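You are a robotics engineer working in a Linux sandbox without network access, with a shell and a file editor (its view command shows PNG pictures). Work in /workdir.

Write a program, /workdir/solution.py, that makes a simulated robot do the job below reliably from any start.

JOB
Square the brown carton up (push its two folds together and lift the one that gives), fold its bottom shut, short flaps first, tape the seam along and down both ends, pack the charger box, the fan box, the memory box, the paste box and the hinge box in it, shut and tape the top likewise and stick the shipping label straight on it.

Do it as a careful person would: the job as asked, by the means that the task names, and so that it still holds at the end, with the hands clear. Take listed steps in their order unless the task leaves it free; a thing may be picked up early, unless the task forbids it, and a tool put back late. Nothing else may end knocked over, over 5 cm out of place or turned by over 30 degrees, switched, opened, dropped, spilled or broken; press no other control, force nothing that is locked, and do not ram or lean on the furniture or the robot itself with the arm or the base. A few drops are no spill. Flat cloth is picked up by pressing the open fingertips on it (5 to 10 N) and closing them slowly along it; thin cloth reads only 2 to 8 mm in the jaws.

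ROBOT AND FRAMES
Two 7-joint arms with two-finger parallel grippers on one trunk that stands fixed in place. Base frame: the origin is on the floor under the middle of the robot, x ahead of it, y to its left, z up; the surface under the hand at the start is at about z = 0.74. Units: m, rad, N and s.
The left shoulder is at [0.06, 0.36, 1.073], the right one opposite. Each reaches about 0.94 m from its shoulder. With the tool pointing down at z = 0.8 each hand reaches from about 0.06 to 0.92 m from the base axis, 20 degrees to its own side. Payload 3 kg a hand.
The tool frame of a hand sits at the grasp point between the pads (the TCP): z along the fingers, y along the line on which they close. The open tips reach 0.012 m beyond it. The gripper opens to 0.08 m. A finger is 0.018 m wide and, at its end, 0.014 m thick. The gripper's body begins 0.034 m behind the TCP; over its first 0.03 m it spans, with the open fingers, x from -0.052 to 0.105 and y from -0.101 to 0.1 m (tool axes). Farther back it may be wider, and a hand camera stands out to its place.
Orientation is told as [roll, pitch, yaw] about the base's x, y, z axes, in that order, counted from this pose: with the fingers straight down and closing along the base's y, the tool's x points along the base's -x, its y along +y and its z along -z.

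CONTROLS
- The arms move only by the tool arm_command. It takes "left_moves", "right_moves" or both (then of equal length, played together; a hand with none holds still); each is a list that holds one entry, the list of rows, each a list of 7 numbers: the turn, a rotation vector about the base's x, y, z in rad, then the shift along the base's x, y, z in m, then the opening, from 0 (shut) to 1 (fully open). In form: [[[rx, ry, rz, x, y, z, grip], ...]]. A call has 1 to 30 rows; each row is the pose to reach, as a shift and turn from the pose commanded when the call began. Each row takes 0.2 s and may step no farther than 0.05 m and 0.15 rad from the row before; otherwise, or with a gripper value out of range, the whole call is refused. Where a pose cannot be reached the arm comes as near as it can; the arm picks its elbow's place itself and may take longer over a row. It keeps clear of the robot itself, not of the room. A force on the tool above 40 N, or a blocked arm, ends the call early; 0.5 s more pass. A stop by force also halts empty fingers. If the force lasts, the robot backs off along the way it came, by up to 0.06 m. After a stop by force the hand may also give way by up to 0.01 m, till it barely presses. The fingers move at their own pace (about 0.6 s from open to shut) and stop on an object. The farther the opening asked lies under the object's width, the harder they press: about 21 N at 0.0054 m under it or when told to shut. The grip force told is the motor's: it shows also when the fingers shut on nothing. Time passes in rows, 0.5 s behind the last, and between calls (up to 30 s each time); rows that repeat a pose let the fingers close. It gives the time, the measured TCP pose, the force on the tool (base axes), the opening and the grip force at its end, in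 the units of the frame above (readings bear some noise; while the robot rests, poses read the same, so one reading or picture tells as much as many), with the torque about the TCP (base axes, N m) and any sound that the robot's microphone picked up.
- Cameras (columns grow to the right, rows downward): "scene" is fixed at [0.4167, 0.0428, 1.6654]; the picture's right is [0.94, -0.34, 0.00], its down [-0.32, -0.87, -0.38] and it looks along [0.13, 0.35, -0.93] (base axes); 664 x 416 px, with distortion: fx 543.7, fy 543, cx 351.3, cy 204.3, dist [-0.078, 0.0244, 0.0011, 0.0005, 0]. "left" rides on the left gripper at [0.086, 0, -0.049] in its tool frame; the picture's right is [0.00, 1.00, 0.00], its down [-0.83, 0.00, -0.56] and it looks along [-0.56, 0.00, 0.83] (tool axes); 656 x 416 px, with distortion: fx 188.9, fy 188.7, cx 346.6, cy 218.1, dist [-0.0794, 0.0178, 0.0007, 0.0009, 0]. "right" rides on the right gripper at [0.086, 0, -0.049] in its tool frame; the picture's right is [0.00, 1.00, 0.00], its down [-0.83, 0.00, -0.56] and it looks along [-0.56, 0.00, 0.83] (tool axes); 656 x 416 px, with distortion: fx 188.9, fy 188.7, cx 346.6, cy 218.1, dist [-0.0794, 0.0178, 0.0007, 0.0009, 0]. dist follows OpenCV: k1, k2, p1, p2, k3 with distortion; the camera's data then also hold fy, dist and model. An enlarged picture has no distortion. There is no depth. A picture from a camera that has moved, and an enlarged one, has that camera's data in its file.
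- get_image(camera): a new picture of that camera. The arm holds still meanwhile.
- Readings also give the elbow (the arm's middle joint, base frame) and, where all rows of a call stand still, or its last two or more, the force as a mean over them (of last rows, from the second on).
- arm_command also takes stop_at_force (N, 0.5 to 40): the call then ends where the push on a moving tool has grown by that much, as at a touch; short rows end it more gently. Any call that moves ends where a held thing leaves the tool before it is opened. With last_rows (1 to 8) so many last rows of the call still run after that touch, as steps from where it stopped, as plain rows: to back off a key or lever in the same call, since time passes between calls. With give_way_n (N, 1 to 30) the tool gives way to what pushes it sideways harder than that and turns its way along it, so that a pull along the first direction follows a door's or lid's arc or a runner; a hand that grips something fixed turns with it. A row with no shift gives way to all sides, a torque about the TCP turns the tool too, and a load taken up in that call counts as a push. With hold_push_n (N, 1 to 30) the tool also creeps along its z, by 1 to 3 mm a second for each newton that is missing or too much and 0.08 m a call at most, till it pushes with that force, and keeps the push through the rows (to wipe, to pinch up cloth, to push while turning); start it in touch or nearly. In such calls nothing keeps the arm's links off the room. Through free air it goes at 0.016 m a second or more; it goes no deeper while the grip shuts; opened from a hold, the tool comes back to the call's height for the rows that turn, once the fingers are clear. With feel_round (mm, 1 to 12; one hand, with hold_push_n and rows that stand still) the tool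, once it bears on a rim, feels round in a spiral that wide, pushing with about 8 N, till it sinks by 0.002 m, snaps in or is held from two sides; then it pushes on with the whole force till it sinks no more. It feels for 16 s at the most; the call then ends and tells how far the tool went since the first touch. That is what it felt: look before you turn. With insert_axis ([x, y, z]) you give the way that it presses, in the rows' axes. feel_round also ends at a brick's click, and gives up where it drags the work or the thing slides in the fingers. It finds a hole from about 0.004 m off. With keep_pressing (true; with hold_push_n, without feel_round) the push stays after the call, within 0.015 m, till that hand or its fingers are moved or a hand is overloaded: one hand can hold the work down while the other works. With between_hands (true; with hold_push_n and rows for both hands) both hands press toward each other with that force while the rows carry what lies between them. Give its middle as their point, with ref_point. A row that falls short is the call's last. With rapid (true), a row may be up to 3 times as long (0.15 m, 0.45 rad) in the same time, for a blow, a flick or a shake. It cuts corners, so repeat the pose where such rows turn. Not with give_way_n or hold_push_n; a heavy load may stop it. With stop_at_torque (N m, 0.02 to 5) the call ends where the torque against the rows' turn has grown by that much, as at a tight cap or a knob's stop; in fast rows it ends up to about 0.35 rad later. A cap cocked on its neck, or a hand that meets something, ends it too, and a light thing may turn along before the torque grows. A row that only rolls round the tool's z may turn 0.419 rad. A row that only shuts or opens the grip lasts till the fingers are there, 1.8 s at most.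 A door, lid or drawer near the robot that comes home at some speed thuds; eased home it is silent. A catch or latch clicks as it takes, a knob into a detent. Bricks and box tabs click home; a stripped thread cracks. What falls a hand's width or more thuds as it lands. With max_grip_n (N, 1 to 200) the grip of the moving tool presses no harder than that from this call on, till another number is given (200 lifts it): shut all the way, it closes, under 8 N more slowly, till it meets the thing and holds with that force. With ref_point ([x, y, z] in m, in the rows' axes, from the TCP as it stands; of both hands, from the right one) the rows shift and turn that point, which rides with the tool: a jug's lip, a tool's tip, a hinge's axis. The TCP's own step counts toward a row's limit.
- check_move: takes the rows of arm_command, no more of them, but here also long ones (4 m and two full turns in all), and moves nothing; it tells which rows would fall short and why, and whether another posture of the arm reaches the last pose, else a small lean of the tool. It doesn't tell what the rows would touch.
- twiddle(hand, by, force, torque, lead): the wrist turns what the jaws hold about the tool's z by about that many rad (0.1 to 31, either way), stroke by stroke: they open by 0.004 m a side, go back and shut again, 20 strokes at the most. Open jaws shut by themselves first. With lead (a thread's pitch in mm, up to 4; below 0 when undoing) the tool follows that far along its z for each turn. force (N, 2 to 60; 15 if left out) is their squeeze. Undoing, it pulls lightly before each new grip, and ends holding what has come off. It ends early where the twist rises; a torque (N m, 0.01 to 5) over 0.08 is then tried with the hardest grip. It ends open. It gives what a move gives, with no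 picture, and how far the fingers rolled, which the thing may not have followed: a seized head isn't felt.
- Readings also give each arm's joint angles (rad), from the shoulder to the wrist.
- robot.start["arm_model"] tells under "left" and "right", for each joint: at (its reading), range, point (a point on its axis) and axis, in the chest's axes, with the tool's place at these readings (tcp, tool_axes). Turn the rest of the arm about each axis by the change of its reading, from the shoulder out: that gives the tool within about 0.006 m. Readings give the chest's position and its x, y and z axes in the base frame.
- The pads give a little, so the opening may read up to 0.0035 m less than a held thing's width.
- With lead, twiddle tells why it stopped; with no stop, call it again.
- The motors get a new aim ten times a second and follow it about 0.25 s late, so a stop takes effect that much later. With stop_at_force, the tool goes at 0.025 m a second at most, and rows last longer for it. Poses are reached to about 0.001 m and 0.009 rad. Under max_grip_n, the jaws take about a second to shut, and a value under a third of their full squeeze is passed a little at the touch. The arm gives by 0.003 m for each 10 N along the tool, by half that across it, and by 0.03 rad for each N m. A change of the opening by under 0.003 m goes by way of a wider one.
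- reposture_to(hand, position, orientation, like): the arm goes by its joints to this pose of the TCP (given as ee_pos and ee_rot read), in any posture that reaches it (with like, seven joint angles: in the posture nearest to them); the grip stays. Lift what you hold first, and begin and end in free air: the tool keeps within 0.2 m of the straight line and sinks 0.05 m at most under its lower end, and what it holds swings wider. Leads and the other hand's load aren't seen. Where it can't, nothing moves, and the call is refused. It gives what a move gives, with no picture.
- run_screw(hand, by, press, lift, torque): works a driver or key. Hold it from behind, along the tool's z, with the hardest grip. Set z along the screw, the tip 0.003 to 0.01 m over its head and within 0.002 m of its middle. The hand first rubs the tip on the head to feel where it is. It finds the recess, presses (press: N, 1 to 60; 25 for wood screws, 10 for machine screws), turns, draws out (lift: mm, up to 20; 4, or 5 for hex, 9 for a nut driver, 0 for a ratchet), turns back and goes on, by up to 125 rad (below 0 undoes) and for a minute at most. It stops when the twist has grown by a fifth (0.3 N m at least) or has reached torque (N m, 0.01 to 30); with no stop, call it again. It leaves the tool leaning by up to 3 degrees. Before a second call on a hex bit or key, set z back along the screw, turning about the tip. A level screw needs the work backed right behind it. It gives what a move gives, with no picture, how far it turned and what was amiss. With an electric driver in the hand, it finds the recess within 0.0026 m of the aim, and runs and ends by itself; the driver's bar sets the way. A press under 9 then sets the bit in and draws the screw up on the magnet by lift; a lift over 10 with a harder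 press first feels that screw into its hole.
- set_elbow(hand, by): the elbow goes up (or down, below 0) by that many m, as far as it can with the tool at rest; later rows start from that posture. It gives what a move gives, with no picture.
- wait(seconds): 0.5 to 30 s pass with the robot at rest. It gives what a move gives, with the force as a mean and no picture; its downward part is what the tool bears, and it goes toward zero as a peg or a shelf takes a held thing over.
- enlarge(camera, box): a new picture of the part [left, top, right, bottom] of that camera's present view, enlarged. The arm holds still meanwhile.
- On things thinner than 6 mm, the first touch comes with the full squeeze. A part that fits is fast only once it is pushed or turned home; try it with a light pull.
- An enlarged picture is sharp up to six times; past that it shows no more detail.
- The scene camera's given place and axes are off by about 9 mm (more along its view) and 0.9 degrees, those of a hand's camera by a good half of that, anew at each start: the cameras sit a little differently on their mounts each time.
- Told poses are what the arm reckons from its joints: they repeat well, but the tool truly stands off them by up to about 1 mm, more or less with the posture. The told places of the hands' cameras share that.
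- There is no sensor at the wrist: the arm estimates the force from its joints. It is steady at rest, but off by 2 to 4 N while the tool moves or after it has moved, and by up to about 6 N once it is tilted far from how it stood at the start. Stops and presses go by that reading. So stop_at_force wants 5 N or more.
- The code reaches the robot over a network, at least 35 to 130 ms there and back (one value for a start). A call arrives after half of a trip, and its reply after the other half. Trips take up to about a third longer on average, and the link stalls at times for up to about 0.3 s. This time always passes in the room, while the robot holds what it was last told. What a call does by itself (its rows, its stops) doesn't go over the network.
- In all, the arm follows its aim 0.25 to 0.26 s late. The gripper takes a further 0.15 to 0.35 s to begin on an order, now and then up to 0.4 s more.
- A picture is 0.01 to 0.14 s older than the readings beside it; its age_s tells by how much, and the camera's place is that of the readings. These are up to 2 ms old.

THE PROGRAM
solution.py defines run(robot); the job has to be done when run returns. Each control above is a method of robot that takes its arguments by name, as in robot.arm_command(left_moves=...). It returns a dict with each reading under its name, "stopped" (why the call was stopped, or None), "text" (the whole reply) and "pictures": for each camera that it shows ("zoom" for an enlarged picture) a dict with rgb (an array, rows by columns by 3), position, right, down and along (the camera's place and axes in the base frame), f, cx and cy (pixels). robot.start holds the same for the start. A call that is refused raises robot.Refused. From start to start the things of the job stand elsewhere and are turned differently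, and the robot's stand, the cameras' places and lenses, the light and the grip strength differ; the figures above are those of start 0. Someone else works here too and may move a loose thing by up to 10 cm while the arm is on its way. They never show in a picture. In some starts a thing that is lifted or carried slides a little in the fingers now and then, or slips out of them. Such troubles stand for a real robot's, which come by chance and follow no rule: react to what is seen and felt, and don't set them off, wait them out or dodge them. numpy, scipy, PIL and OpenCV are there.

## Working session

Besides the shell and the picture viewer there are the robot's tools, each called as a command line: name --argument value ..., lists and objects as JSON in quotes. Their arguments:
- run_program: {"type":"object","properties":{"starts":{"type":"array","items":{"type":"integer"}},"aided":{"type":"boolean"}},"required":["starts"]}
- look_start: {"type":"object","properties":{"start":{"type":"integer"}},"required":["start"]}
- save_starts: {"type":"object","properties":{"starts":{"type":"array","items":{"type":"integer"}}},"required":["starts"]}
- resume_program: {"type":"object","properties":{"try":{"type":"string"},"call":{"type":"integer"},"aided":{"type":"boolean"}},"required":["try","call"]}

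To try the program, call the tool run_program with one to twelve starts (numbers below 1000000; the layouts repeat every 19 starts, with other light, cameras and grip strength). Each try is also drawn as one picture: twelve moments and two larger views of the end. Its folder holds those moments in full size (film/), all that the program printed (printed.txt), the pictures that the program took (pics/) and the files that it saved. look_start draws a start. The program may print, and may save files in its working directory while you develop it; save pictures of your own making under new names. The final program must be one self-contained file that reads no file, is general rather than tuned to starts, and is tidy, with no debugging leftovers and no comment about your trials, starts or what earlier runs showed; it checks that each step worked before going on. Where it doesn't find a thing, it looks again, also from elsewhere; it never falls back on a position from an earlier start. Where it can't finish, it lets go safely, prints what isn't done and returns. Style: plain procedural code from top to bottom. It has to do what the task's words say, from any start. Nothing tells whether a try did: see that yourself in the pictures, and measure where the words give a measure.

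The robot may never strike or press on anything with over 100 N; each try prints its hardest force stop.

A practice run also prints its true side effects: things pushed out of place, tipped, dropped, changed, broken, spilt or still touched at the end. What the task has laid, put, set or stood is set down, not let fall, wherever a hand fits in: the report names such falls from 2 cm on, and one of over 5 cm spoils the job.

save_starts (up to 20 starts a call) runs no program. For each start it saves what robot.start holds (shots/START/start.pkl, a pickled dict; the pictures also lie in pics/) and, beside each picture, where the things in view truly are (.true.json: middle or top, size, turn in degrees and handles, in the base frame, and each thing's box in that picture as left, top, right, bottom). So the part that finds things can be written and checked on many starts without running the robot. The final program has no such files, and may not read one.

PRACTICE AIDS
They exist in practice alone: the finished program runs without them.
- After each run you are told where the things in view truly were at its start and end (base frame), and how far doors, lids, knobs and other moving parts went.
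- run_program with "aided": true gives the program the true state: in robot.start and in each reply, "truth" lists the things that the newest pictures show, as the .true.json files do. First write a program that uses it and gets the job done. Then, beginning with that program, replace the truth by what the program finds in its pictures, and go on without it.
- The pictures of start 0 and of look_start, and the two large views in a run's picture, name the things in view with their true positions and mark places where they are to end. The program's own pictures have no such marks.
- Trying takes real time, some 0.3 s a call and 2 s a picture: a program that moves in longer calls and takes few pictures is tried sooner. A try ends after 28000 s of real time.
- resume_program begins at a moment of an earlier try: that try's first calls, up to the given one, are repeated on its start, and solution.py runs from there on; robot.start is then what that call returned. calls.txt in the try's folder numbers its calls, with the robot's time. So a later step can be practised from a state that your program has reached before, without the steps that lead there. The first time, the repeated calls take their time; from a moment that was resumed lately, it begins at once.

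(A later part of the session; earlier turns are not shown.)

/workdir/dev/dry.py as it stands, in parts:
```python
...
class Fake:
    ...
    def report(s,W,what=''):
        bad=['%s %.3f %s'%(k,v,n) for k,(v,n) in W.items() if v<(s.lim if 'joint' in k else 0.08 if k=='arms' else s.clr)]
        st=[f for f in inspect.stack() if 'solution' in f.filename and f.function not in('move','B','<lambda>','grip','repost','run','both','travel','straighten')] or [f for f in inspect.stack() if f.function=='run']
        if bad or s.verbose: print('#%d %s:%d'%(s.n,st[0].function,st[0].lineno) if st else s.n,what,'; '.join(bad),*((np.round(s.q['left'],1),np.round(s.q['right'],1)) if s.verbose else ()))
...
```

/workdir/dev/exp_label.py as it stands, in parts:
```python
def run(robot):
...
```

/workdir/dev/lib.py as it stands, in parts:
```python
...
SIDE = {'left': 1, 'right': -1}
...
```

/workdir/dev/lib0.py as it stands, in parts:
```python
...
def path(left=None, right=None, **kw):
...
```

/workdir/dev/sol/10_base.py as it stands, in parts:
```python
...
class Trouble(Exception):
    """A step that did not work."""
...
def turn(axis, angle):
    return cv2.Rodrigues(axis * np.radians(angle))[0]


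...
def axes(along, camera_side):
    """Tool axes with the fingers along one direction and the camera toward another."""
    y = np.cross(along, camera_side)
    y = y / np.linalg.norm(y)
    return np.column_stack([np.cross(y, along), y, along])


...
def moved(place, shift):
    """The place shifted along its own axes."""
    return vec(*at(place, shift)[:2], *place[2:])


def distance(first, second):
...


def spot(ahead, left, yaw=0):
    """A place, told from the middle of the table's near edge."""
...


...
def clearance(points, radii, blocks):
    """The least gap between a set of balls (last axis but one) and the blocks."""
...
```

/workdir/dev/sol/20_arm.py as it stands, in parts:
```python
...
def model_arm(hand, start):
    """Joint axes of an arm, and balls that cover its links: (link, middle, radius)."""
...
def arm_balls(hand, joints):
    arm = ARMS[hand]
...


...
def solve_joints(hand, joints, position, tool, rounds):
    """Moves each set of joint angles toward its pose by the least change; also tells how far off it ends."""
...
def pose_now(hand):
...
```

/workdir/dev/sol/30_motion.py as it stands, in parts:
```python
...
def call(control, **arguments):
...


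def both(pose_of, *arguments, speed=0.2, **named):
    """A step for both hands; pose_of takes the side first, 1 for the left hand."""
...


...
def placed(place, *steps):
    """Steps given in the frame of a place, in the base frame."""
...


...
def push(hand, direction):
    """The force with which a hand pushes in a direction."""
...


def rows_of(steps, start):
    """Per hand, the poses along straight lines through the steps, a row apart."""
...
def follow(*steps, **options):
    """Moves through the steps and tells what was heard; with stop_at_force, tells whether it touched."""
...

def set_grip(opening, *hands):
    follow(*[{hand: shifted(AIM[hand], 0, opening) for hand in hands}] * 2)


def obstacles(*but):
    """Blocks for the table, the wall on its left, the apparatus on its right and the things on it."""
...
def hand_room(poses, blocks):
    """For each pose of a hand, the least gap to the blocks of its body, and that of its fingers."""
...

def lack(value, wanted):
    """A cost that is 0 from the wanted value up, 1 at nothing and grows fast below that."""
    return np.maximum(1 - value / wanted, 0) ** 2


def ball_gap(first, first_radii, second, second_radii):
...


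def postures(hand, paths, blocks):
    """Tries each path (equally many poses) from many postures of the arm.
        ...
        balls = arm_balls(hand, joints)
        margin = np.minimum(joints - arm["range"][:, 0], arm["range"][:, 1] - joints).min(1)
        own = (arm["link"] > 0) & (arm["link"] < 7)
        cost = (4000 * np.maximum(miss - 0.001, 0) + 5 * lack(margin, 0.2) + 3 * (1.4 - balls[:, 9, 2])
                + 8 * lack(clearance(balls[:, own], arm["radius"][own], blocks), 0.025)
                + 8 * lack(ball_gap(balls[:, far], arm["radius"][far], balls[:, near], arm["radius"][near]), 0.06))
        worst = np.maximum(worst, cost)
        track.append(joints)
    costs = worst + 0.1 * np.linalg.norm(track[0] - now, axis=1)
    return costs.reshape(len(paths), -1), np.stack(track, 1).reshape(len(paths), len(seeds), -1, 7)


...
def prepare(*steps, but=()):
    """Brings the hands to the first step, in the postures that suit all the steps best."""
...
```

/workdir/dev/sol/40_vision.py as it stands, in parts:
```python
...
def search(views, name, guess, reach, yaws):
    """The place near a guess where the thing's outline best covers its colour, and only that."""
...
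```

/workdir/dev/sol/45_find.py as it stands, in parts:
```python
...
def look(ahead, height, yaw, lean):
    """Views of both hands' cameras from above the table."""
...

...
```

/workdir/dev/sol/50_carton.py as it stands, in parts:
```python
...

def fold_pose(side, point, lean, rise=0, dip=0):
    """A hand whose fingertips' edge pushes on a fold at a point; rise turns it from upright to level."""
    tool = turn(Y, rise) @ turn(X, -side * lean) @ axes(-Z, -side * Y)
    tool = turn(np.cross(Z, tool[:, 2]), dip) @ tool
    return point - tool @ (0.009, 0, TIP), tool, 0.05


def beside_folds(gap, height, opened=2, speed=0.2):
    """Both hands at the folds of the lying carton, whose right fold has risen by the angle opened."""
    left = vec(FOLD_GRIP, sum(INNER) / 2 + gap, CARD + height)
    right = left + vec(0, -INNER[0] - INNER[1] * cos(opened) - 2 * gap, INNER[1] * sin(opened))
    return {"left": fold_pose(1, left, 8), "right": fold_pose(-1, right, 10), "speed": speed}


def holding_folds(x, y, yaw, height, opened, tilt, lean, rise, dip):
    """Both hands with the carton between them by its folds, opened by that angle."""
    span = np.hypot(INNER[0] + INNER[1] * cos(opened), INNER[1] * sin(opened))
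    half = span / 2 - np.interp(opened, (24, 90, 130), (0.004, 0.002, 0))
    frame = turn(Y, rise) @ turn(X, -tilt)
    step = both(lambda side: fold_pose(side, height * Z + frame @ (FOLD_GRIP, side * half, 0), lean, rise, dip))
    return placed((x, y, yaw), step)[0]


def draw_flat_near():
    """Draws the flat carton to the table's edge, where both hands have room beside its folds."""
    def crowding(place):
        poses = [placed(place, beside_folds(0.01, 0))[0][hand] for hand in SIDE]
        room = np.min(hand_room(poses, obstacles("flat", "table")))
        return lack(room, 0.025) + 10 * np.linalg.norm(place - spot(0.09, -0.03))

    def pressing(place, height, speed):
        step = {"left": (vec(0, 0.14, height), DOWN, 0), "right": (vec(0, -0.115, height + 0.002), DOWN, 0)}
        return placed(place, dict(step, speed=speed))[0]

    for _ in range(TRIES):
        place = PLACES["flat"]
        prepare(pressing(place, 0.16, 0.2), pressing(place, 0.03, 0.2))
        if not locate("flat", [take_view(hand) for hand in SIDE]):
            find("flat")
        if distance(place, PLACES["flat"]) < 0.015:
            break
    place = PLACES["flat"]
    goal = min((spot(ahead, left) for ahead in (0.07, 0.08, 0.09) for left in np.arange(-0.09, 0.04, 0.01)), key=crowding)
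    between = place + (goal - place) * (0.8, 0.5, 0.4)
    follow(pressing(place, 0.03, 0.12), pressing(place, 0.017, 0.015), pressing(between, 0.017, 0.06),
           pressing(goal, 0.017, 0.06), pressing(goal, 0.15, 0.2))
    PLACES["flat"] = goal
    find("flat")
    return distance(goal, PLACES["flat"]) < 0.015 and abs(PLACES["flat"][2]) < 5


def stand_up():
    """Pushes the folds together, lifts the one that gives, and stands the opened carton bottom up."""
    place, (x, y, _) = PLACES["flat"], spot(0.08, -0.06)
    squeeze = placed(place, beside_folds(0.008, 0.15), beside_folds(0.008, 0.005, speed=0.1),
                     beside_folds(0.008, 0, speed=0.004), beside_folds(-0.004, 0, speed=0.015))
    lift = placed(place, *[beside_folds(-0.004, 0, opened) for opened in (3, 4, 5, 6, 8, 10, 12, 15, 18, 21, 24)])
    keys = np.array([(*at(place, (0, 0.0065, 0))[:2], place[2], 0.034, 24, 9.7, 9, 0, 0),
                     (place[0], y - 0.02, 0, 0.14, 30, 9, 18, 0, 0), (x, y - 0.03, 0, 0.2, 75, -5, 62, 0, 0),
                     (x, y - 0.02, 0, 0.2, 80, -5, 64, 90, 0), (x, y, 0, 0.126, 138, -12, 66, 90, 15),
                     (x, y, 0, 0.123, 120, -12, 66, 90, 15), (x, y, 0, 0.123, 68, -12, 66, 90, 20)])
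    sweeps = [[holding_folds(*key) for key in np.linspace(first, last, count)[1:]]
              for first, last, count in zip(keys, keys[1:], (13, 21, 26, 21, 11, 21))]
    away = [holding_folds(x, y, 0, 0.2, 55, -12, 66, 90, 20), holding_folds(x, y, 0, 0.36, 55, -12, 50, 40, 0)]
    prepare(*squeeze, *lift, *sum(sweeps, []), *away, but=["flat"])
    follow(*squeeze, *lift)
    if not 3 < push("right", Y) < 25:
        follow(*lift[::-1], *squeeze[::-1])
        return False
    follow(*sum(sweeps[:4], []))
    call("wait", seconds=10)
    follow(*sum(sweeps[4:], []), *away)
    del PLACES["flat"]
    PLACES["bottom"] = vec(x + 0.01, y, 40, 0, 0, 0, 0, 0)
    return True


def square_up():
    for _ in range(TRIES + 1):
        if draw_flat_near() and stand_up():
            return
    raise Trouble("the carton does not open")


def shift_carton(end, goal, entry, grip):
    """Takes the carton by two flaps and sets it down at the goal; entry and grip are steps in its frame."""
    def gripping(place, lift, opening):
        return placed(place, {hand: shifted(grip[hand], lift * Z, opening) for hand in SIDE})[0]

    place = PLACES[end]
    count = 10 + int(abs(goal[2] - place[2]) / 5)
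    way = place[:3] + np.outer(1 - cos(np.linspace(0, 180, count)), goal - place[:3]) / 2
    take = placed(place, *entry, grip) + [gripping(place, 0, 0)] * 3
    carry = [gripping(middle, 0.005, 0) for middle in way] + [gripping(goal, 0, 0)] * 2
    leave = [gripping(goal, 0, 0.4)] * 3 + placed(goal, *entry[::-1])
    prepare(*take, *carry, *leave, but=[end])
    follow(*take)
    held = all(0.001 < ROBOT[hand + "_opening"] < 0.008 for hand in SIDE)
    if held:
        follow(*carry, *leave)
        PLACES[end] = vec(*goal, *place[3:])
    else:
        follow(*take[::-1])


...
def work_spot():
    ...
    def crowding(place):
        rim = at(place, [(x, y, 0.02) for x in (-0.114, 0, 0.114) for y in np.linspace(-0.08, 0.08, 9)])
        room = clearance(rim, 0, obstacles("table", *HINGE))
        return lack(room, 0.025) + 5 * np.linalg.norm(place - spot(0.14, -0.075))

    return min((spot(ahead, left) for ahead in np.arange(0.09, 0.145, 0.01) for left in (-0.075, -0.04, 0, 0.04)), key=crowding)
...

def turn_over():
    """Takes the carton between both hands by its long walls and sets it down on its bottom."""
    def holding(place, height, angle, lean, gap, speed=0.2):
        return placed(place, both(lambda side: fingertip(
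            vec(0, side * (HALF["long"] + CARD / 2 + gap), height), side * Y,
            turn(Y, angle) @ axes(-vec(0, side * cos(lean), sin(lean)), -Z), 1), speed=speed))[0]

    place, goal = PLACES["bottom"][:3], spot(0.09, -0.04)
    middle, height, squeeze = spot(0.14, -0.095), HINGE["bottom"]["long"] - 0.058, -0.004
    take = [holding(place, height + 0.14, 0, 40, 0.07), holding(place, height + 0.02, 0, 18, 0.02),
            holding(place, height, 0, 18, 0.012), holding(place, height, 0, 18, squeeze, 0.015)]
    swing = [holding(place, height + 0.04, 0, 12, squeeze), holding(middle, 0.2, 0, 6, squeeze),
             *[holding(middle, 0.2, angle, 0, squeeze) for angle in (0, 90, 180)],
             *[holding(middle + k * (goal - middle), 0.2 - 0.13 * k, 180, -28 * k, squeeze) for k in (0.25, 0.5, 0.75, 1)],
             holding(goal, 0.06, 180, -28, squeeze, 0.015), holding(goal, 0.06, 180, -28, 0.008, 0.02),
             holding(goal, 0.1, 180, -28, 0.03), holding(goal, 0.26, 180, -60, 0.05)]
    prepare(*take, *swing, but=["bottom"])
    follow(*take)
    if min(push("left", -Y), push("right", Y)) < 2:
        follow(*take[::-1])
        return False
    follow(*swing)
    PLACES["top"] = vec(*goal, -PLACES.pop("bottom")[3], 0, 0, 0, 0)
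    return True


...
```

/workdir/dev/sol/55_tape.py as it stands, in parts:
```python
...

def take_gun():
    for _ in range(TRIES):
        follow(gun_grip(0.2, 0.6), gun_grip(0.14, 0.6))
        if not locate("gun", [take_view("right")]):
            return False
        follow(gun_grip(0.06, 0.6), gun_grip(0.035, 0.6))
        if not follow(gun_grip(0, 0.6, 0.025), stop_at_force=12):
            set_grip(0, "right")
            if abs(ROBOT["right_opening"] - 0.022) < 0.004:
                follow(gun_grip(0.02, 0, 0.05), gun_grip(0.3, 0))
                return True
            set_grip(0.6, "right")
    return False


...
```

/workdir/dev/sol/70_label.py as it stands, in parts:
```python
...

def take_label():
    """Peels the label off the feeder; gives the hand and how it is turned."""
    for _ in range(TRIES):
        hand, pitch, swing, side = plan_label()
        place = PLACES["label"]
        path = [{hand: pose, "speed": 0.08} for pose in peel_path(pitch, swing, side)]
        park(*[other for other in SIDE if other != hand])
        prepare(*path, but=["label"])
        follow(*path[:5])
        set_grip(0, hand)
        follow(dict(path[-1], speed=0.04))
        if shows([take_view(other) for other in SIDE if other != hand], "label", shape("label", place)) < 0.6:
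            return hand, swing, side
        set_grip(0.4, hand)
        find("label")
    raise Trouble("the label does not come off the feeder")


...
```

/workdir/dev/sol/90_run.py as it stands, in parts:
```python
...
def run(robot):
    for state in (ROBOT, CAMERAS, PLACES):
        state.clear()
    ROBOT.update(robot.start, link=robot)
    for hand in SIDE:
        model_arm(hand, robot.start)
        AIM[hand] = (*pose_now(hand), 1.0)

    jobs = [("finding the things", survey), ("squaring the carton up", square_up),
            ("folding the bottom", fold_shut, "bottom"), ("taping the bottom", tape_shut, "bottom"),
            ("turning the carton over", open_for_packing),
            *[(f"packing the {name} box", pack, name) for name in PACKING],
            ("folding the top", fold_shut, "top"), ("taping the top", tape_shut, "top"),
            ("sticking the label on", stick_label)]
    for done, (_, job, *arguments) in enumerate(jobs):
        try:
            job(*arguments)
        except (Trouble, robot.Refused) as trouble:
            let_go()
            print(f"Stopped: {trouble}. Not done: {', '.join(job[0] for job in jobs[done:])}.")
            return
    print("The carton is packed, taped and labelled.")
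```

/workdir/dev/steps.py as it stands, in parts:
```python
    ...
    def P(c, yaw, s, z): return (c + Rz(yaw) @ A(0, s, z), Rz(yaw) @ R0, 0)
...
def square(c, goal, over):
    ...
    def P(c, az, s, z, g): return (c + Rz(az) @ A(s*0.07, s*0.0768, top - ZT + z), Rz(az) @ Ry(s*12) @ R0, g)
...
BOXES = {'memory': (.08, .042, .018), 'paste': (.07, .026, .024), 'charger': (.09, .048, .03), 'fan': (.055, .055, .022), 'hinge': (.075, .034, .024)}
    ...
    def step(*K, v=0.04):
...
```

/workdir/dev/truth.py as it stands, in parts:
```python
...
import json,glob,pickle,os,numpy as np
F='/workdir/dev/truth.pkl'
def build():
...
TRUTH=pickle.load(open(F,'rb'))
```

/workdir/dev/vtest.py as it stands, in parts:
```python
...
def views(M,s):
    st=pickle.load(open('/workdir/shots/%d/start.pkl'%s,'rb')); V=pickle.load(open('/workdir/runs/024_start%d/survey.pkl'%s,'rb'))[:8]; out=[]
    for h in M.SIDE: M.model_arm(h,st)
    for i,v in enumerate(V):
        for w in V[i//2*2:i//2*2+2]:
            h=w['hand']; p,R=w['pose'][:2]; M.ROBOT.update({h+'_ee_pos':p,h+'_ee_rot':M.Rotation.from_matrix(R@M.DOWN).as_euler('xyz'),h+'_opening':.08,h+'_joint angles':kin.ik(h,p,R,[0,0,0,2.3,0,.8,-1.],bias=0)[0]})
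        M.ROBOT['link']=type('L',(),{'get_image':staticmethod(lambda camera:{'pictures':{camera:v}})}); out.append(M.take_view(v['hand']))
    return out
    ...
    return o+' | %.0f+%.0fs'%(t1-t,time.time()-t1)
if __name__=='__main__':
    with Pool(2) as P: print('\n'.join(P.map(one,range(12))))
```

```bash
cd /workdir && cat > dev/dry2.py <<'EOF'
"""dry run of dev/sol on layouts with stubbed perception: dry2.py 0,1,2 [v] [jobs substring]"""
import os; os.environ['OMP_NUM_THREADS']='1'; os.environ['OPENBLAS_NUM_THREADS']='1'
import sys,glob,pickle,time,inspect,traceback; sys.path.insert(0,'/workdir/dev')
import numpy as np
from truth import TRUTH
from multiprocessing import Pool
np.set_printoptions(precision=2,suppress=True,linewidth=220)
def source(): return ''.join(open(f).read() for f in sorted(glob.glob('/workdir/dev/sol/*.py')))
def load():
    import types; M=types.ModuleType('sol'); open('/tmp/sol.py','w').write(source()); exec(compile(source(),'/tmp/sol.py','exec'),M.__dict__); M.cv2.setNumThreads(1); return M
LOW=('call','follow','prepare','travel','set_grip','<listcomp>','<lambda>','run')
class Fake:
    class Refused(Exception): pass
    def __init__(s,M,layout,verbose):
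        s.M=M; s.start=pickle.load(open('/workdir/shots/%d/start.pkl'%layout,'rb')); s.verbose=verbose; s.t=0; s.n=0; s.W={}; s.out=[]
        s.q={h:np.array([s.start[h+'_joint angles']],float) for h in M.SIDE}; s.cmd={h:(np.array(s.start[h+'_ee_pos']),M.DOWN) for h in M.SIDE}; s.g={h:1. for h in M.SIDE}
    def where(s):
        f=sys._getframe(); st=[]
        while f:
            if f.f_code.co_filename=='/tmp/sol.py' and f.f_code.co_name not in LOW: st.append((f.f_code.co_name,f.f_locals,f.f_lineno))
            f=f.f_back
        return st
    def reply(s):
        M=s.M; r={'stopped':None,'time_s':s.t,'heard':'rip, snap' if not s.verbose else 'rip'}; st=s.where(); fn=st[0][0] if st else ''
        for h in s.q:
            p,R=s.cmd[h]; o=s.g[h]*.08
            if o==0: o={'shift_carton':.003,'take_gun':.022}.get(fn,M.PLACES[st[0][1]['name']][4] if fn in('pick','put_in') else 0)
            r.update({h+'_ee_pos':list(p),h+'_ee_rot':list(M.Rotation.from_matrix(R@M.DOWN).as_euler('xyz')),h+'_joint angles':list(s.q[h][0]),h+'_force':[0,8*M.SIDE[h],0],h+'_opening':o})
        return r
    def check(s,tag=''):
        M=s.M; st=s.where(); key=(st[0][0]+':'+str(st[0][1].get('end',st[0][1].get('name',st[0][1].get('kind',''))))[:3]) if st else '-'
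        if s.verbose: key+=':%d'%st[0][2]
        W=s.W.setdefault(key+tag,{})
        def put(k,v,lim):
            if v<lim and v<W.get(k,9): W[k]=v
        B={h:M.arm_balls(h,s.q[h])[0] for h in s.q}
        for h in B:
            a=M.ARMS[h]; m=np.minimum(s.q[h][0]-a['range'][:,0],a['range'][:,1]-s.q[h][0]); put(h[0]+'.q%d'%(m.argmin()+1),m.min(),.08)
            if 'table' not in M.PLACES: continue
            fixed=M.obstacles(*[n for n in M.PLACES if n!='table']); obs={'table':fixed[:1],'wall':fixed[1:2],'equip':fixed[2:]}
            for n in M.PLACES:
                if n not in('table','label') and not (n=='gun' and s.g['right']==0 and h=='right') and not(st and n==st[0][1].get('name')): obs[n]=M.obstacles(*[k for k in M.PLACES if k!=n])
            for n,b in obs.items():
                for part,sel in (('arm',(a['link']>0)&(a['link']<7)),('hand',a['link']==7)):
                    if part=='hand' and n in M.HINGE and not key.startswith(('pick','put_in','take_gun','look','park','put_gun','take_label')) and not tag: continue
                    if n in('flat',*M.HINGE) and key.startswith(('stand_up','turn_over','shift_c','draw_flat')) and not tag: continue
                    put('%s.%s/%s'%(h[0],part,n),float(M.clearance(B[h][sel],a['radius'][sel],b)),.012 if part=='arm' else .006)
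            far,near=a['link']>=5,a['link']==0; put(h[0]+'.self',M.ball_gap(B[h][far],a['radius'][far],B[h][near],a['radius'][near]),.03)
        put('arms',M.ball_gap(B['left'],M.ARMS['left']['radius'],B['right'],M.ARMS['right']['radius']),.045)
    def arm_command(s,left_moves=None,right_moves=None,**kw):
        M=s.M; Rot=M.Rotation; s.n+=1; mv={h:np.array(m[0]) for h,m in (('left',left_moves),('right',right_moves)) if m}; base=dict(s.cmd)
        for h,m in mv.items():
            d=np.diff(np.vstack([np.zeros(6),m[:,:6]]),axis=0); Rs=Rot.from_rotvec(np.vstack([np.zeros(3),m[:,:3]]))
            assert not(len(m)>30 or np.linalg.norm(d[:,3:],axis=1).max()>.05 or (Rs[1:]*Rs[:-1].inv()).magnitude().max()>.15 or m[:,6].min()<0 or m[:,6].max()>1),'rows'
        N=len(next(iter(mv.values())))
        for i in range(N):
            for h,m in mv.items():
                p=base[h][0]+m[i,3:6]; R=Rot.from_rotvec(m[i,:3]).as_matrix()@base[h][1]; s.g[h]=m[i,6]
                s.q[h],e=M.solve_joints(h,s.q[h],p,R,4); s.cmd[h]=(p,R)
                if e[0]>0.003: W=s.W.setdefault(s.where()[0][0]+' SHORT',{}); W[h]=max(W.get(h,0),e[0])
            if (N-1-i)%3==0: s.check()
            s.t+=.2
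        s.t+=.7; return s.reply()
    def reposture_to(s,hand,position,orientation,like):
        M=s.M; s.n+=1; R=M.Rotation.from_euler('xyz',orientation).as_matrix()@M.DOWN; p=np.array(position); q0=s.q[hand]
        q,e=M.solve_joints(hand,np.array([like]),p,R,20)
        for k in np.linspace(0,1,8)[1:]: s.q[hand]=q0+(q-q0)*k; s.check('~')
        if s.verbose: s.out.append('   %s %s q %s'%(s.where()[0][0],hand,q[0]))
        s.cmd[hand]=(p,R); s.t+=1+abs(q-q0).max(); return s.reply()
    def wait(s,seconds): s.n+=1; s.t+=seconds; return s.reply()
def truth_places(M,layout):
    T=TRUTH[layout]; v=M.vec; P={'table':v(T['gun'][0]+.148,T['gun'][1]+.301,0)}
    P['leaflet']=M.moved(v(*T['leaflet']),(-.0965,0,0)) if 'leaflet' in T else P['table']+(.105,0,0)
    P.update(gun=v(*T['gun']),label=v(*T['label'],.075),feeder=v(*T['label'],.075),flat=v(*T['flat']))
    for n in M.BOXES: P[n]=v(*T[n],*M.BOXES[n])
    return P
def one(layout):
    M=load(); R=Fake(M,layout,'v' in sys.argv[2:]); t=time.time()
    def survey():
        M.PLACES.update(truth_places(M,layout))
        for pose in M.LOOKS[1:]+M.LOOKS[:1]: M.look(*pose)
    M.survey=survey; M.take_view=lambda *a,**k:None; M.locate=lambda *a,**k:True; M.shows=lambda *a,**k:0; M.print=lambda *a:R.out.append(str(a[0])[:150])
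    exec(open('/workdir/dev/dry_stubs.py').read(),M.__dict__)
    try: M.run(R)
    except Exception: R.out.append(traceback.format_exc()[-900:])
    o=['  %s: %s'%(k,' '.join('%s %.0f'%(n,v*1000) for n,v in W.items())) for k,W in R.W.items() if W and not any(x in k for x in os.environ.get('HIDE','@').split(','))]
    return '\n'.join(['== %d: %d calls, %.0f s sim, cpu %.0f'%(layout,R.n,R.t,time.time()-t)]+o+[x for x in R.out if 'The carton is packed' not in x])
if __name__=='__main__':
    L=range(19) if sys.argv[1]=='all' else [int(x) for x in sys.argv[1].split(',')]
    with Pool(2) as P: print('\n'.join(P.map(one,L,1)))
EOF
touch dev/dry_stubs.py; time python3 dev/dry2.py 13 v
```

```text
== 13: 289 calls, 703 s sim, cpu 20
  stand_up::805: r.q7 63
  stand_up::807: r.q7 0 l.q7 0
  stand_up SHORT: right 19
  take_gun::1018: r.hand/gun 3
  put_gun_back::1028: r.q3 25
  put_gun_back::1029: r.q3 0
  put_gun_back::1030: r.hand/gun 3 r.q3 0
  put_gun_back::1031: r.q3 76
  spread_flaps:lon:959~: arms 40
  spread_flaps:lon:959: arms 40
  spread_flaps:lon:960: arms 40
  shift_carton:top:831~: arms 27
  put_in:mem:1177: l.hand/top 6
  put_in:mem:1179: l.hand/top 0
  put_in:mem:1181: l.hand/top 0
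  put_in:pas:1179: l.hand/top 3
  put_in:pas:1181: l.hand/top 3
  put_in:cha:1179: l.hand/top 4
  put_in:cha:1181: l.hand/top 4
  put_in:fan:1177: l.hand/top 6
  put_in:fan:1179: l.hand/top -4
  put_in:fan:1181: l.hand/top -4
  fold_short_flaps:top:913: l.arm/top 2 r.arm/top 2
  fold_long_flaps:top:930: l.arm/top 4 r.arm/top 4
  run_tape:top:1081: r.q3 70
   look right q [ 0.52 -0.13  0.02  2.08  0.14  1.42  0.5 ]
   look left q [ 0.07 -0.33  0.06  2.28  0.05  1.45  0.11]
   look left q [-0.08  0.22  0.3   1.76 -0.21  1.68 -0.27]
   look right q [ 0.28  0.45  0.26  1.43 -0.1   1.81  0.02]
   look left q [-0.17  0.02  0.28  1.92 -0.    1.2  -2.68]
   look right q [ 0.2   0.19  0.26  1.7  -0.05  1.25 -2.32]
   look left q [-0.16 -0.44  0.26  2.32  0.12  1.24 -1.53]
   look right q [ 0.23 -0.21  0.3   2.12  0.07  1.23 -1.07]
   draw_flat_near left q [-0.06 -0.07  0.4   2.67  0.05  0.54  0.66]
   draw_flat_near right q [ 0.62  0.36 -0.    2.04 -0.    0.73  0.25]
   look right q [ 0.79 -0.21 -0.22  2.12 -0.05  1.23 -0.98]
   look left q [-0.02 -0.42  0.14  2.33  0.06  1.24 -1.48]
   stand_up left q [ 0.09 -0.28  0.02  2.89  0.29  0.54  1.44]
   stand_up right q [ 1.1  -0.08 -0.46  2.67  0.25  0.45  1.99]
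   look left q [ 0.3  -0.42 -0.14  2.33 -0.06  1.24 -1.38]
   look right q [ 1.11 -0.24 -0.51  2.12 -0.12  1.23 -0.92]
   shift_carton right q [ 1.16 -0.22 -0.43  2.41 -0.15  0.73  0.14]
   shift_carton left q [-0.16 -0.33  0.49  2.42  0.36  1.17  0.83]
   look left q [ 0.14 -0.42 -0.    2.33 -0.    1.24 -1.43]
   look right q [ 1.1  -0.23 -0.5   2.12 -0.12  1.23 -0.92]
   fold_short_flaps right q [ 1.19 -0.19 -0.09  2.39 -0.45  0.83 -0.18]
   fold_short_flaps left q [ 0.1   0.7   0.49  1.14 -0.13  1.67 -1.03]
   look left q [-0.02 -0.42  0.14  2.33  0.06  1.24 -1.48]
   look right q [ 1.01 -0.22 -0.42  2.12 -0.1   1.23 -0.94]
   fold_long_flaps right q [ 0.99 -0.16 -0.44  2.32  0.43  0.78 -1.3 ]
   fold_long_flaps left q [ 0.16 -0.29  0.1   2.44  0.56  0.96 -1.63]
   look left q [ 0.01 -0.42  0.12  2.33  0.05  1.24 -1.47]
   look right q [ 0.93 -0.22 -0.35  2.12 -0.08  1.23 -0.95]
   run_tape right q [ 0.38 -0.12 -0.01  2.35 -0.    0.91  0.19]
   run_tape left q [ 0.16 -0.42  0.38  2.54  0.18  1.   -2.73]
   look left q [-0.02 -0.42  0.14  2.33  0.06  1.24 -1.48]
   look right q [ 0.48 -0.2   0.06  2.12  0.01  1.23 -1.03]
   turn_over right q [ 0.64 -0.09 -0.27  2.49  1.24  0.83 -2.14]
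   turn_over left q [-0.   -0.15  0.03  2.55  1.07  1.07 -2.25]
   look left q [ 0.14 -0.42 -0.    2.33 -0.    1.24 -1.43]
   look right q [ 0.62 -0.2  -0.06  2.12 -0.01  1.23 -1.01]
   spread_flaps left q [ 0.35 -0.28  0.07  2.65  0.54  0.7  -1.56]
   spread_flaps right q [ 0.05  0.05  0.73  2.33  0.41  0.57 -1.12]
   look left q [ 0.11 -0.42  0.03  2.33  0.01  1.24 -1.44]
   look right q [-0.1  -0.25  0.6   2.12  0.15  1.24 -1.14]
   shift_carton left q [-0.05  0.43  0.54  1.73 -0.01  1.43 -1.08]
   shift_carton right q [ 0.46 -0.01  0.68  2.36 -0.63  0.7   0.04]
   look right q [-1.97  0.24  2.58  2.12 -0.14  1.23 -0.91]
   look left q [-0.02 -0.42  0.14  2.33  0.06  1.24 -1.48]
   spread_flaps left q [ 0.11 -0.31  0.07  2.71  0.67  0.78 -0.31]
   spread_flaps right q [-1.71  0.02  2.43  2.44  0.67  0.51 -2.97]
   look right q [-1.97  0.24  2.58  2.12 -0.14  1.23 -0.91]
   look left q [ 0.14 -0.42 -0.    2.33 -0.    1.24 -1.43]
   park right q [-2.23  0.75  2.61  2.2  -0.36  1.62 -1.08]
   pick left q [ 0.36  0.45  0.    1.66 -0.08  1.15 -0.52]
   put_in left q [ 0.5   0.04  0.04  2.2  -0.15  1.42  0.69]
   look left q [ 0.35 -0.43 -0.18  2.32 -0.08  1.24 -1.36]
   look right q [-1.99  0.24  2.59  2.12 -0.13  1.23 -0.91]
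   park right q [-2.23  0.75  2.61  2.2  -0.36  1.62 -1.08]
   pick left q [ 0.41  0.64 -0.06  1.36  0.04  1.14 -0.88]
   put_in left q [ 0.48 -0.05 -0.01  2.36  0.6   1.07  0.03]
   look left q [ 0.29 -0.42 -0.13  2.33 -0.06  1.24 -1.38]
   look right q [-1.99  0.24  2.59  2.12 -0.13  1.23 -0.91]
   park right q [-2.23  0.75  2.61  2.2  -0.36  1.62 -1.08]
   pick left q [ 0.05  0.42 -0.1   1.69 -0.11  1.07 -1.25]
   put_in left q [ 0.36 -0.03  0.14  2.29  0.18  1.2   0.41]
   look left q [ 0.3  -0.42 -0.14  2.33 -0.06  1.24 -1.38]
   look right q [-1.99  0.24  2.59  2.12 -0.13  1.23 -0.91]
   park right q [-2.23  0.75  2.61  2.2  -0.36  1.62 -1.08]
   pick left q [ 0.27  0.53 -0.05  1.55 -0.13  1.08 -1.42]
   put_in left q [ 0.43 -0.13  0.11  2.42  0.1   0.97  0.47]
   look left q [ 0.3  -0.42 -0.14  2.33 -0.06  1.24 -1.38]
   look right q [-1.99  0.24  2.59  2.12 -0.13  1.23 -0.91]
   park right q [-2.23  0.75  2.61  2.2  -0.36  1.62 -1.08]
   pick left q [ 0.52  0.77  0.02  1.15 -0.15  1.15 -2.05]
   put_in left q [ 0.45 -0.13  0.09  2.42  0.1   0.97  0.48]
   look left q [ 0.3  -0.42 -0.14  2.33 -0.06  1.24 -1.38]
   look right q [-1.99  0.24  2.59  2.12 -0.13  1.23 -0.91]
   shift_carton left q [-0.44 -0.37  0.53  2.69  0.81  0.93 -0.49]
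   shift_carton right q [-1.72  0.1   2.39  2.51  0.58  0.5  -2.96]
   look left q [-0.02 -0.42  0.14  2.33  0.06  1.24 -1.48]
   look right q [-0.1  -0.25  0.6   2.12  0.15  1.24 -1.14]
   fold_short_flaps right q [ 0.04 -0.31  1.16  2.54 -0.07  0.6  -0.31]
   fold_short_flaps left q [ 0.36  0.96  0.05  0.8   0.1   1.71 -1.18]
   look left q [ 0.24 -0.42 -0.08  2.33 -0.04  1.24 -1.4 ]
   look right q [-1.49  0.39  2.17  2.11 -0.33  1.28 -0.75]
   fold_long_flaps right q [-0.84 -0.31  1.26  2.41  0.96  0.88 -1.79]
   fold_long_flaps left q [ 0.43 -0.22 -0.26  2.55  0.54  0.8  -1.77]
   look left q [ 0.14 -0.42 -0.    2.33 -0.    1.24 -1.43]
   look right q [-1.97  0.24  2.58  2.12 -0.14  1.23 -0.91]
   run_tape right q [-2.04  0.16  2.42  2.35 -0.13  0.92  0.29]
   run_tape left q [ 0.68 -0.27 -0.13  2.64 -0.05  0.77 -2.55]
   look left q [ 0.14 -0.42 -0.    2.33 -0.    1.24 -1.43]
   look right q [-1.97  0.24  2.58  2.12 -0.14  1.23 -0.91]
   look left q [ 0.06 -0.33  0.07  2.28  0.05  1.45  0.11]
   look right q [-1.95  0.16  2.52  2.08  0.05  1.41  0.57]
   park left q [ 0.17 -0.62 -0.16  2.22 -0.09  1.54 -1.53]
   take_label right q [ 0.88  1.1   0.53  1.03 -1.81  0.52 -2.66]
   stick_label right q [-0.63  0.86  1.48  2.27 -2.4   0.56 -2.53]
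   stick_label right q [ 0.52  0.45  0.3   1.78 -0.16  0.94  0.88]
   look right q [ 0.55 -0.2   0.    2.12  0.    1.23 -1.02]
   look left q [ 0.22 -0.42 -0.07  2.33 -0.03  1.24 -1.4 ]
real	0m20.974s
user	0m20.553s
sys	0m0.284s
```

```bash
cd /workdir && grep -E "^#" runs/010_start13/log.txt | sed -E 's/ p \[.*q \[/ [/' | cut -c1-70 | sed -n '11,40p' | paste - - ; grep -E "^#" runs/012_start13/log.txt | sed -E 's/ p \[.*q \[/ [/' | cut -c1-70 | head -6 | paste - -
cat > /tmp/su.py <<'EOF'
import sys; sys.path.insert(0,'/workdir/dev'); sys.argv=['x','13']
from dry2 import *
M=load(); R=Fake(M,13,False); M.ROBOT.update(R.start,link=R)
for h in M.SIDE: M.model_arm(h,R.start); M.AIM[h]=(*M.pose_now(h),1.)
M.PLACES.update(truth_places(M,13)); M.PLACES['flat']=M.spot(.09,-.03)
class Stop(Exception): pass
def prep(*steps,but=()):
    rows=M.rows_of([dict(s,speed=.2) for s in steps],{**M.AIM,**steps[0]})
    for h in rows:
        c,t=M.postures(h,[rows[h][::2]],M.obstacles(*but)); print(h,np.round(c[0],1)); print(t[0,c[0].argmin()][::8])
    raise Stop
M.prepare=prep
try: M.stand_up()
except Stop: pass
EOF
python3 /tmp/su.py
```

```text
#7 t12 l [-0.19 -0.13  0.35  2.84  0.44  0.43  1.33] 	#7 t12 r [ 0.67  0.07 -0.03  2.64  0.42  0.36  1.83] 
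#8 t14 l [-0.2   0.33  0.36  2.77  0.5   0.04  1.22] 	#8 t14 r [0.54 0.43 0.17 2.53 0.75 0.1  1.51] 
#9 t15 l [-0.2   0.36  0.36  2.76  0.51  0.02  1.21] stopped in row 4 	#9 t15 r [0.52 0.45 0.19 2.52 0.76 0.08 1.5 ] stopped in row 4 (right 
#10 t16 l [-0.2   0.36  0.36  2.76  0.5   0.02  1.21] 	#10 t16 r [0.53 0.44 0.18 2.53 0.75 0.09 1.51] 
#11 t17 l [-0.17  0.36  0.36  2.76  0.51  0.02  1.23] 	#11 t17 r [0.56 0.44 0.15 2.52 0.74 0.1  1.54] 
#12 t20 r [0.71 0.26 0.01 2.57 0.58 0.24 1.72] 	#13 t23 l [-0.33 -0.05  0.65  2.79  0.87  0.44  1.08] 
#13 t23 r [ 0.59 -0.11 -0.03  2.7   0.61  0.45  1.6 ] 	#16 t28 l [-0.39 -0.1   0.39  2.68  1.32  1.19  0.6 ] 
#16 t28 r [ 0.55  0.02 -0.25  2.63  1.58  1.    0.56] 	#18 t34 l [-0.37  0.41  0.25  2.21  1.01  1.78  2.07] 
#18 t34 r [ 0.43  0.37 -0.3   2.28  1.35  1.8   2.03] 	#20 t38 l [-0.3   0.6   0.27  2.17  1.06  1.64  1.99] 
#20 t38 r [ 0.49  0.55 -0.18  2.21  1.52  1.7   1.95] 	#22 t41 l [-0.32  0.61  0.25  2.14  1.03  1.66  1.99] 
#22 t41 r [ 0.49  0.56 -0.22  2.23  1.5   1.72  1.92] 	#24 t46 l [-0.28  0.62  0.15  2.1   1.    1.74  1.98] stopped in row 1
#24 t46 r [ 0.45  0.54 -0.25  2.27  1.44  1.75  1.89] stopped in row 1	
#26 t47 l [-0.27  0.67  0.16  2.    1.01  1.75  2.03] 	#26 t47 r [ 0.41  0.53 -0.28  2.29  1.38  1.78  1.87] 
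#27 t50 l [-0.29 -0.01  0.19  2.25  1.08  1.59  1.41] 	#27 t50 r [ 0.48 -0.26 -0.25  2.53  1.26  1.28  1.47] 
#28 t55 l [-0.09 -0.31  0.43  2.4   0.16  1.03  0.77] 	#28 t55 r [ 0.66 -0.15 -0.01  2.27 -0.    1.03  0.13] 
left [  14.7 1455.6   30.5  425.1 2143.3  110.5   46.6 1455.6   35.9  710.1 1455.7   23.5  620.4 1820.9  134.3    5.2]
[[ 0.15 -0.25 -0.05  2.86  0.25  0.53  1.46]
 [ 0.15  0.35  0.14  2.7   1.02  0.1   0.83]
 [ 0.2  -0.1   0.07  2.8   0.95  0.52  0.98]
 [ 0.15 -0.18 -0.13  2.78  1.28  1.1   0.62]
 [ 0.09  0.12 -0.19  2.46  1.04  1.6   1.48]
 [ 0.09  0.36 -0.19  2.3   1.09  1.79  1.97]
 [ 0.18  0.36 -0.16  2.34  1.14  1.54  1.95]
 [ 0.14  0.37 -0.21  2.32  1.06  1.56  1.94]
 [ 0.12  0.03 -0.27  2.33  0.87  1.67  1.95]]
right [  89.1 1154.6   88.6   94.9  931.4   93.5   78.7 1409.7  121.   147.   151.9  147.6  146.9  152.5  102.1   90. ]
[[ 1.08 -0.05 -0.45  2.65  0.27  0.46  1.96]
 [ 1.09  0.31 -0.32  2.53  0.87  0.29  1.52]
 [ 1.12 -0.15 -0.57  2.73  0.76  0.42  1.43]
 [ 1.21 -0.09 -0.87  2.72  1.57  0.89  0.57]
 [ 1.12  0.2  -0.93  2.51  1.36  1.56  1.47]
 [ 1.03  0.44 -0.82  2.38  1.5   1.87  1.97]
 [ 1.15  0.49 -0.77  2.35  1.63  1.62  2.01]
 [ 1.15  0.45 -0.83  2.42  1.54  1.61  1.96]
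 [ 1.32 -0.17 -1.04  2.54  1.08  1.27  2.07]]
```

```bash
cd /workdir && cat > dev/ed.py <<'EOF'
import glob
def sub(a,b,n=1):
    fs=[f for f in sorted(glob.glob('/workdir/dev/sol/*.py')) if a in open(f).read()]
    assert len(fs)==1,(fs,a[:80]); s=open(fs[0]).read(); assert n==0 or s.count(a)==n,(s.count(a),a[:80]); open(fs[0],'w').write(s.replace(a,b))
def func(name,text):
    """replace top-level function name by text ('' deletes)"""
    import re
    for f in sorted(glob.glob('/workdir/dev/sol/*.py')):
        s=open(f).read(); m=re.search(r'^def %s\(.*?(?=\n\n\n|\n\Z)'%name,s,re.S|re.M)
        if m:
            t=text.strip('\n'); open(f,'w').write(s[:m.start()]+t+s[m.end():] if t else s[:m.start()].rstrip('\n')+s[m.end():]); return
    raise KeyError(name)
EOF
python3 - <<'EOF'
import sys; sys.path.insert(0,'dev')
from ed import *
sub('''    costs = worst + 0.1 * np.linalg.norm(track[0] - now, axis=1)''','''    costs = worst + 0.1 * np.linalg.norm(track[0] - now, axis=1) + np.mean(np.square(track), axis=0)[:, 2]''')
func('fold_pose','''
def fold_pose(side, camera, point, lean, rise=0, dip=0):
    """A hand whose fingertips' edge pushes on a fold at a point, its camera outward (1) or inward (-1).

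    Rise turns the hand from upright to level, and dip lifts its wrist from there.
    """
    tool = turn(Y, rise) @ turn(X, -side * lean) @ axes(-Z, camera * side * Y)
    tool = turn(np.cross(Z, tool[:, 2]), dip) @ tool
    return point - tool @ (-0.009 * camera, 0, TIP), tool, 0.05
''')
func('beside_folds','''
def squaring_steps(place, cameras):
    """The steps that push the folds together, lift one, open the carton, stand it up and leave it."""
    def lying(gap, height, opened=2, speed=0.2):
        left = vec(FOLD_GRIP, sum(INNER) / 2 + gap, CARD + height)
        right = left + vec(0, -INNER[0] - INNER[1] * cos(opened) - 2 * gap, INNER[1] * sin(opened))
        return placed(place, {"left": fold_pose(1, cameras[1], left, 8), "right": fold_pose(-1, cameras[-1], right, 10),
                              "speed": speed})[0]

    def held(x, y, yaw, height, opened, tilt, lean, rise, dip):
        span = np.hypot(INNER[0] + INNER[1] * cos(opened), INNER[1] * sin(opened))
        half = span / 2 - np.interp(opened, (24, 90, 130), (0.004, 0.002, 0))
        frame = turn(Y, rise) @ turn(X, -tilt)
        return placed((x, y, yaw), both(lambda side: fold_pose(
            side, cameras[side], height * Z + frame @ (FOLD_GRIP, side * half, 0), lean, rise, dip)))[0]

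    x, y, _ = standing_spot()
    keys = np.array([(*moved(place, 0.0065 * Y), 0.034, 24, 9.7, 9, 0, 0), (place[0], y - 0.02, 0, 0.14, 30, 9, 18, 0, 0),
                     (x, y - 0.03, 0, 0.21, 75, -5, 62, 0, 0), (x, y - 0.02, 0, 0.2, 80, -5, 64, 90, 0),
                     (x, y, 0, 0.126, 138, -12, 66, 90, 15), (x, y, 0, 0.123, 120, -12, 66, 90, 15),
                     (x, y, 0, 0.123, 68, -12, 66, 90, 20), (x, y, 0, 0.2, 55, -12, 66, 85, 20),
                     (x, y, 0, 0.36, 55, -12, 40, 30, 0)])
    sweeps = [[held(*key) for key in np.linspace(first, last, count)[1:]]
              for first, last, count in zip(keys, keys[1:], (13, 21, 26, 21, 11, 21, 3, 5))]
    squeeze = [lying(0.008, 0.17), lying(0.008, 0.08), lying(0.008, 0.005, speed=0.1), lying(0.008, 0, speed=0.004),
               lying(-0.004, 0, speed=0.015), *[lying(-0.004, 0, opened) for opened in (3, 4, 5, 6, 8, 10, 12, 15, 18, 21, 24)]]
    return squeeze, sum(sweeps[:4], []), sum(sweeps[4:], [])
''')
func('holding_folds','''
def standing_spot():
    return spot(0.08, -0.06)


def plan_squaring():
    """Where the flat carton and the hands have most room, and which way each hand's camera is to face."""
    blocks = obstacles("flat", "table")
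    plans = []
    for ahead in (0.045, 0.07, 0.095, 0.12):
        strain = {}
        for camera in (1, -1):
            steps = sum(squaring_steps(spot(ahead, -0.05), {1: camera, -1: camera}), [])
            for hand, side in SIDE.items():
                path = [step[hand] for step in steps[:3] + steps[4::5]]
                strain[side, camera] = postures(hand, [path], obstacles("flat"))[0].min()
        for left, *choice in itertools.product(np.arange(-0.11, 0.03, 0.015), (1, -1), (1, -1)):
            place, cameras = spot(ahead, left), dict(zip((1, -1), choice))
            squeeze, swing, _ = squaring_steps(place, cameras)
            poses = [step[hand] for step in squeeze[:3] + swing[:32:3] for hand in SIDE]
            cost = (sum(strain[item] for item in cameras.items()) + 8 * lack(np.min(hand_room(poses, blocks)), 0.02)
                    + 8 * lack(room_around(place, FLAT), 0.02) + 10 * distance(place, spot(0.09, -0.04)))
            plans.append((cost, place, cameras))
    return min(plans, key=lambda plan: plan[0])[1:]
''')
sub('''def draw_flat_near():
    """Draws the flat carton to the table's edge, where both hands have room beside its folds."""
    def crowding(place):
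        poses = [placed(place, beside_folds(0.01, 0))[0][hand] for hand in SIDE]
        room = np.min(hand_room(poses, obstacles("flat", "table")))
        return lack(room, 0.025) + 10 * np.linalg.norm(place - spot(0.09, -0.03))

''','''def draw_flat(goal):
    """Draws the flat carton over the table with two fingertips; tells whether it came to the goal."""
''')
sub('''    goal = min((spot(ahead, left) for ahead in (0.07, 0.08, 0.09) for left in np.arange(-0.09, 0.04, 0.01)), key=crowding)
''','')
func('stand_up','''
def stand_up(cameras):
    """Pushes the folds together, lifts the one that gives, and stands the opened carton bottom up."""
    squeeze, swing, leave = squaring_steps(PLACES["flat"], cameras)
    prepare(*squeeze, *swing, *leave, but=["flat"])
    follow(*squeeze)
    if not 3 < push("right", Y) < 25:
        follow(*squeeze[::-1])
        return False
    follow(*swing)
    call("wait", seconds=10)
    follow(*leave)
    del PLACES["flat"]
    PLACES["bottom"] = vec(*standing_spot()[:2], 40, 0, 0, 0, 0, 0)
    return True
''')
func('square_up','''
def square_up():
    goal, cameras = plan_squaring()
    for _ in range(TRIES + 1):
        if draw_flat(goal) and stand_up(cameras):
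            return
    raise Trouble("the carton does not open")
''')
sub('''        rim = at(place, [(x, y, 0.02) for x in (-0.114, 0, 0.114) for y in np.linspace(-0.08, 0.08, 9)])
        room = clearance(rim, 0, obstacles("table", *HINGE))
        return lack(room, 0.025) + 5 * np.linalg.norm(place - spot(0.14, -0.075))
''','''        return lack(room_around(place, INNER), 0.03) + 5 * distance(place, spot(0.14, -0.075))
''')
sub('''def lack(value''','''def room_around(place, size):
    """The gap between the carton, covering that size at a place, and the other things."""
    shares = np.linspace(-0.5, 0.5, 15)
    points = at(place, [(x * size[0], y * size[1], 0.018) for x in shares for y in shares])
    return clearance(points, 0, obstacles("table", "flat", *HINGE))


def lack(value''')
EOF
time HIDE=put_in,take_gun,put_gun python3 dev/dry2.py 5,17,0,12
```

```text
== 5: 282 calls, 689 s sim, cpu 24
  look:~: arms 44
  draw_flat:~: l.q4 23
  draw_flat:: l.q4 11
  stand_up:~: l.q4 21
  stand_up:: l.q4 1 l.hand/feeder 2 r.hand/gun -5
  run_tape:bot: l.q4 0 r.q5 0
  run_tape SHORT: left 94 right 13
  spread_flaps:lon~: arms 40
  spread_flaps:lon: arms 32 l.q4 23
  shift_carton:top~: arms 16 r.hand/top -23
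  shift_carton:top: l.q4 41
  spread_flaps:sho~: l.q4 76
  spread_flaps:sho: l.q4 1
  fold_short_flaps:top: l.arm/top 2 r.arm/top 2
  fold_long_flaps:top: l.arm/top 4 r.arm/top 4
  run_tape:top~: l.hand/top -17 l.q1 26
  run_tape:top: l.q1 0 l.q4 0 r.q5 0 l.q7 0
  take_label:~: arms -22
  take_label:: arms -27
  stick_label:~: arms 43
== 17: 282 calls, 690 s sim, cpu 24
  look:~: l.hand/wall 3
  look SHORT: right 4
  draw_flat:: l.hand/feeder -21
  fold_short_flaps:bot~: arms 35
  fold_short_flaps SHORT: left 274
  fold_short_flaps:bot: arms -46 l.q4 0 l.arm/bottom -45 l.hand/table -62 l.q2 0
  spread_flaps:lon~: arms 40
  spread_flaps:lon: arms 36
  shift_carton:top~: arms 26
  shift_carton:top: arms 25
  pick:hin: r.arm/top -4
  shift_carton SHORT: left 34
  fold_short_flaps:top~: arms 38
  fold_short_flaps:top: arms 22 l.arm/top 2 r.arm/top 2
  fold_long_flaps:top: l.arm/top 4 r.arm/top 4
== 0: 282 calls, 692 s sim, cpu 24
  draw_flat:: l.hand/feeder -12
  stand_up:~: l.q4 80
  stand_up:: l.q4 62
  fold_short_flaps:bot~: arms 33
  fold_short_flaps:bot: arms 33
  run_tape:bot: l.q4 74
  spread_flaps:lon~: arms 40
  spread_flaps:lon: arms 40
  fold_short_flaps:top: l.arm/top 2 r.arm/top 2
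  fold_long_flaps:top: l.arm/top 4 r.arm/top 4
  run_tape:top: l.q4 47
  take_label:: l.q5 54
== 12: 282 calls, 686 s sim, cpu 25
  look:~: l.hand/wall -13 l.q4 53
  draw_flat:: l.hand/feeder -12 l.q4 53
  stand_up:~: l.q4 21
  stand_up:: l.q4 6 l.hand/feeder 4 r.hand/gun -1
  run_tape:bot: l.q4 19
  spread_flaps:lon~: arms 40
  spread_flaps:lon: arms 35
  shift_carton:top~: arms 16
  fold_short_flaps:top: l.arm/top 2 r.arm/top 2
  fold_long_flaps:top: l.arm/top 4 r.arm/top 4
  run_tape:top~: l.hand/top -7
  run_tape:top: l.q1 67 l.q4 7 l.q7 49
  take_label:~: arms 3
  take_label:: arms -0
real	0m48.869s
user	1m36.005s
sys	0m0.869s
```

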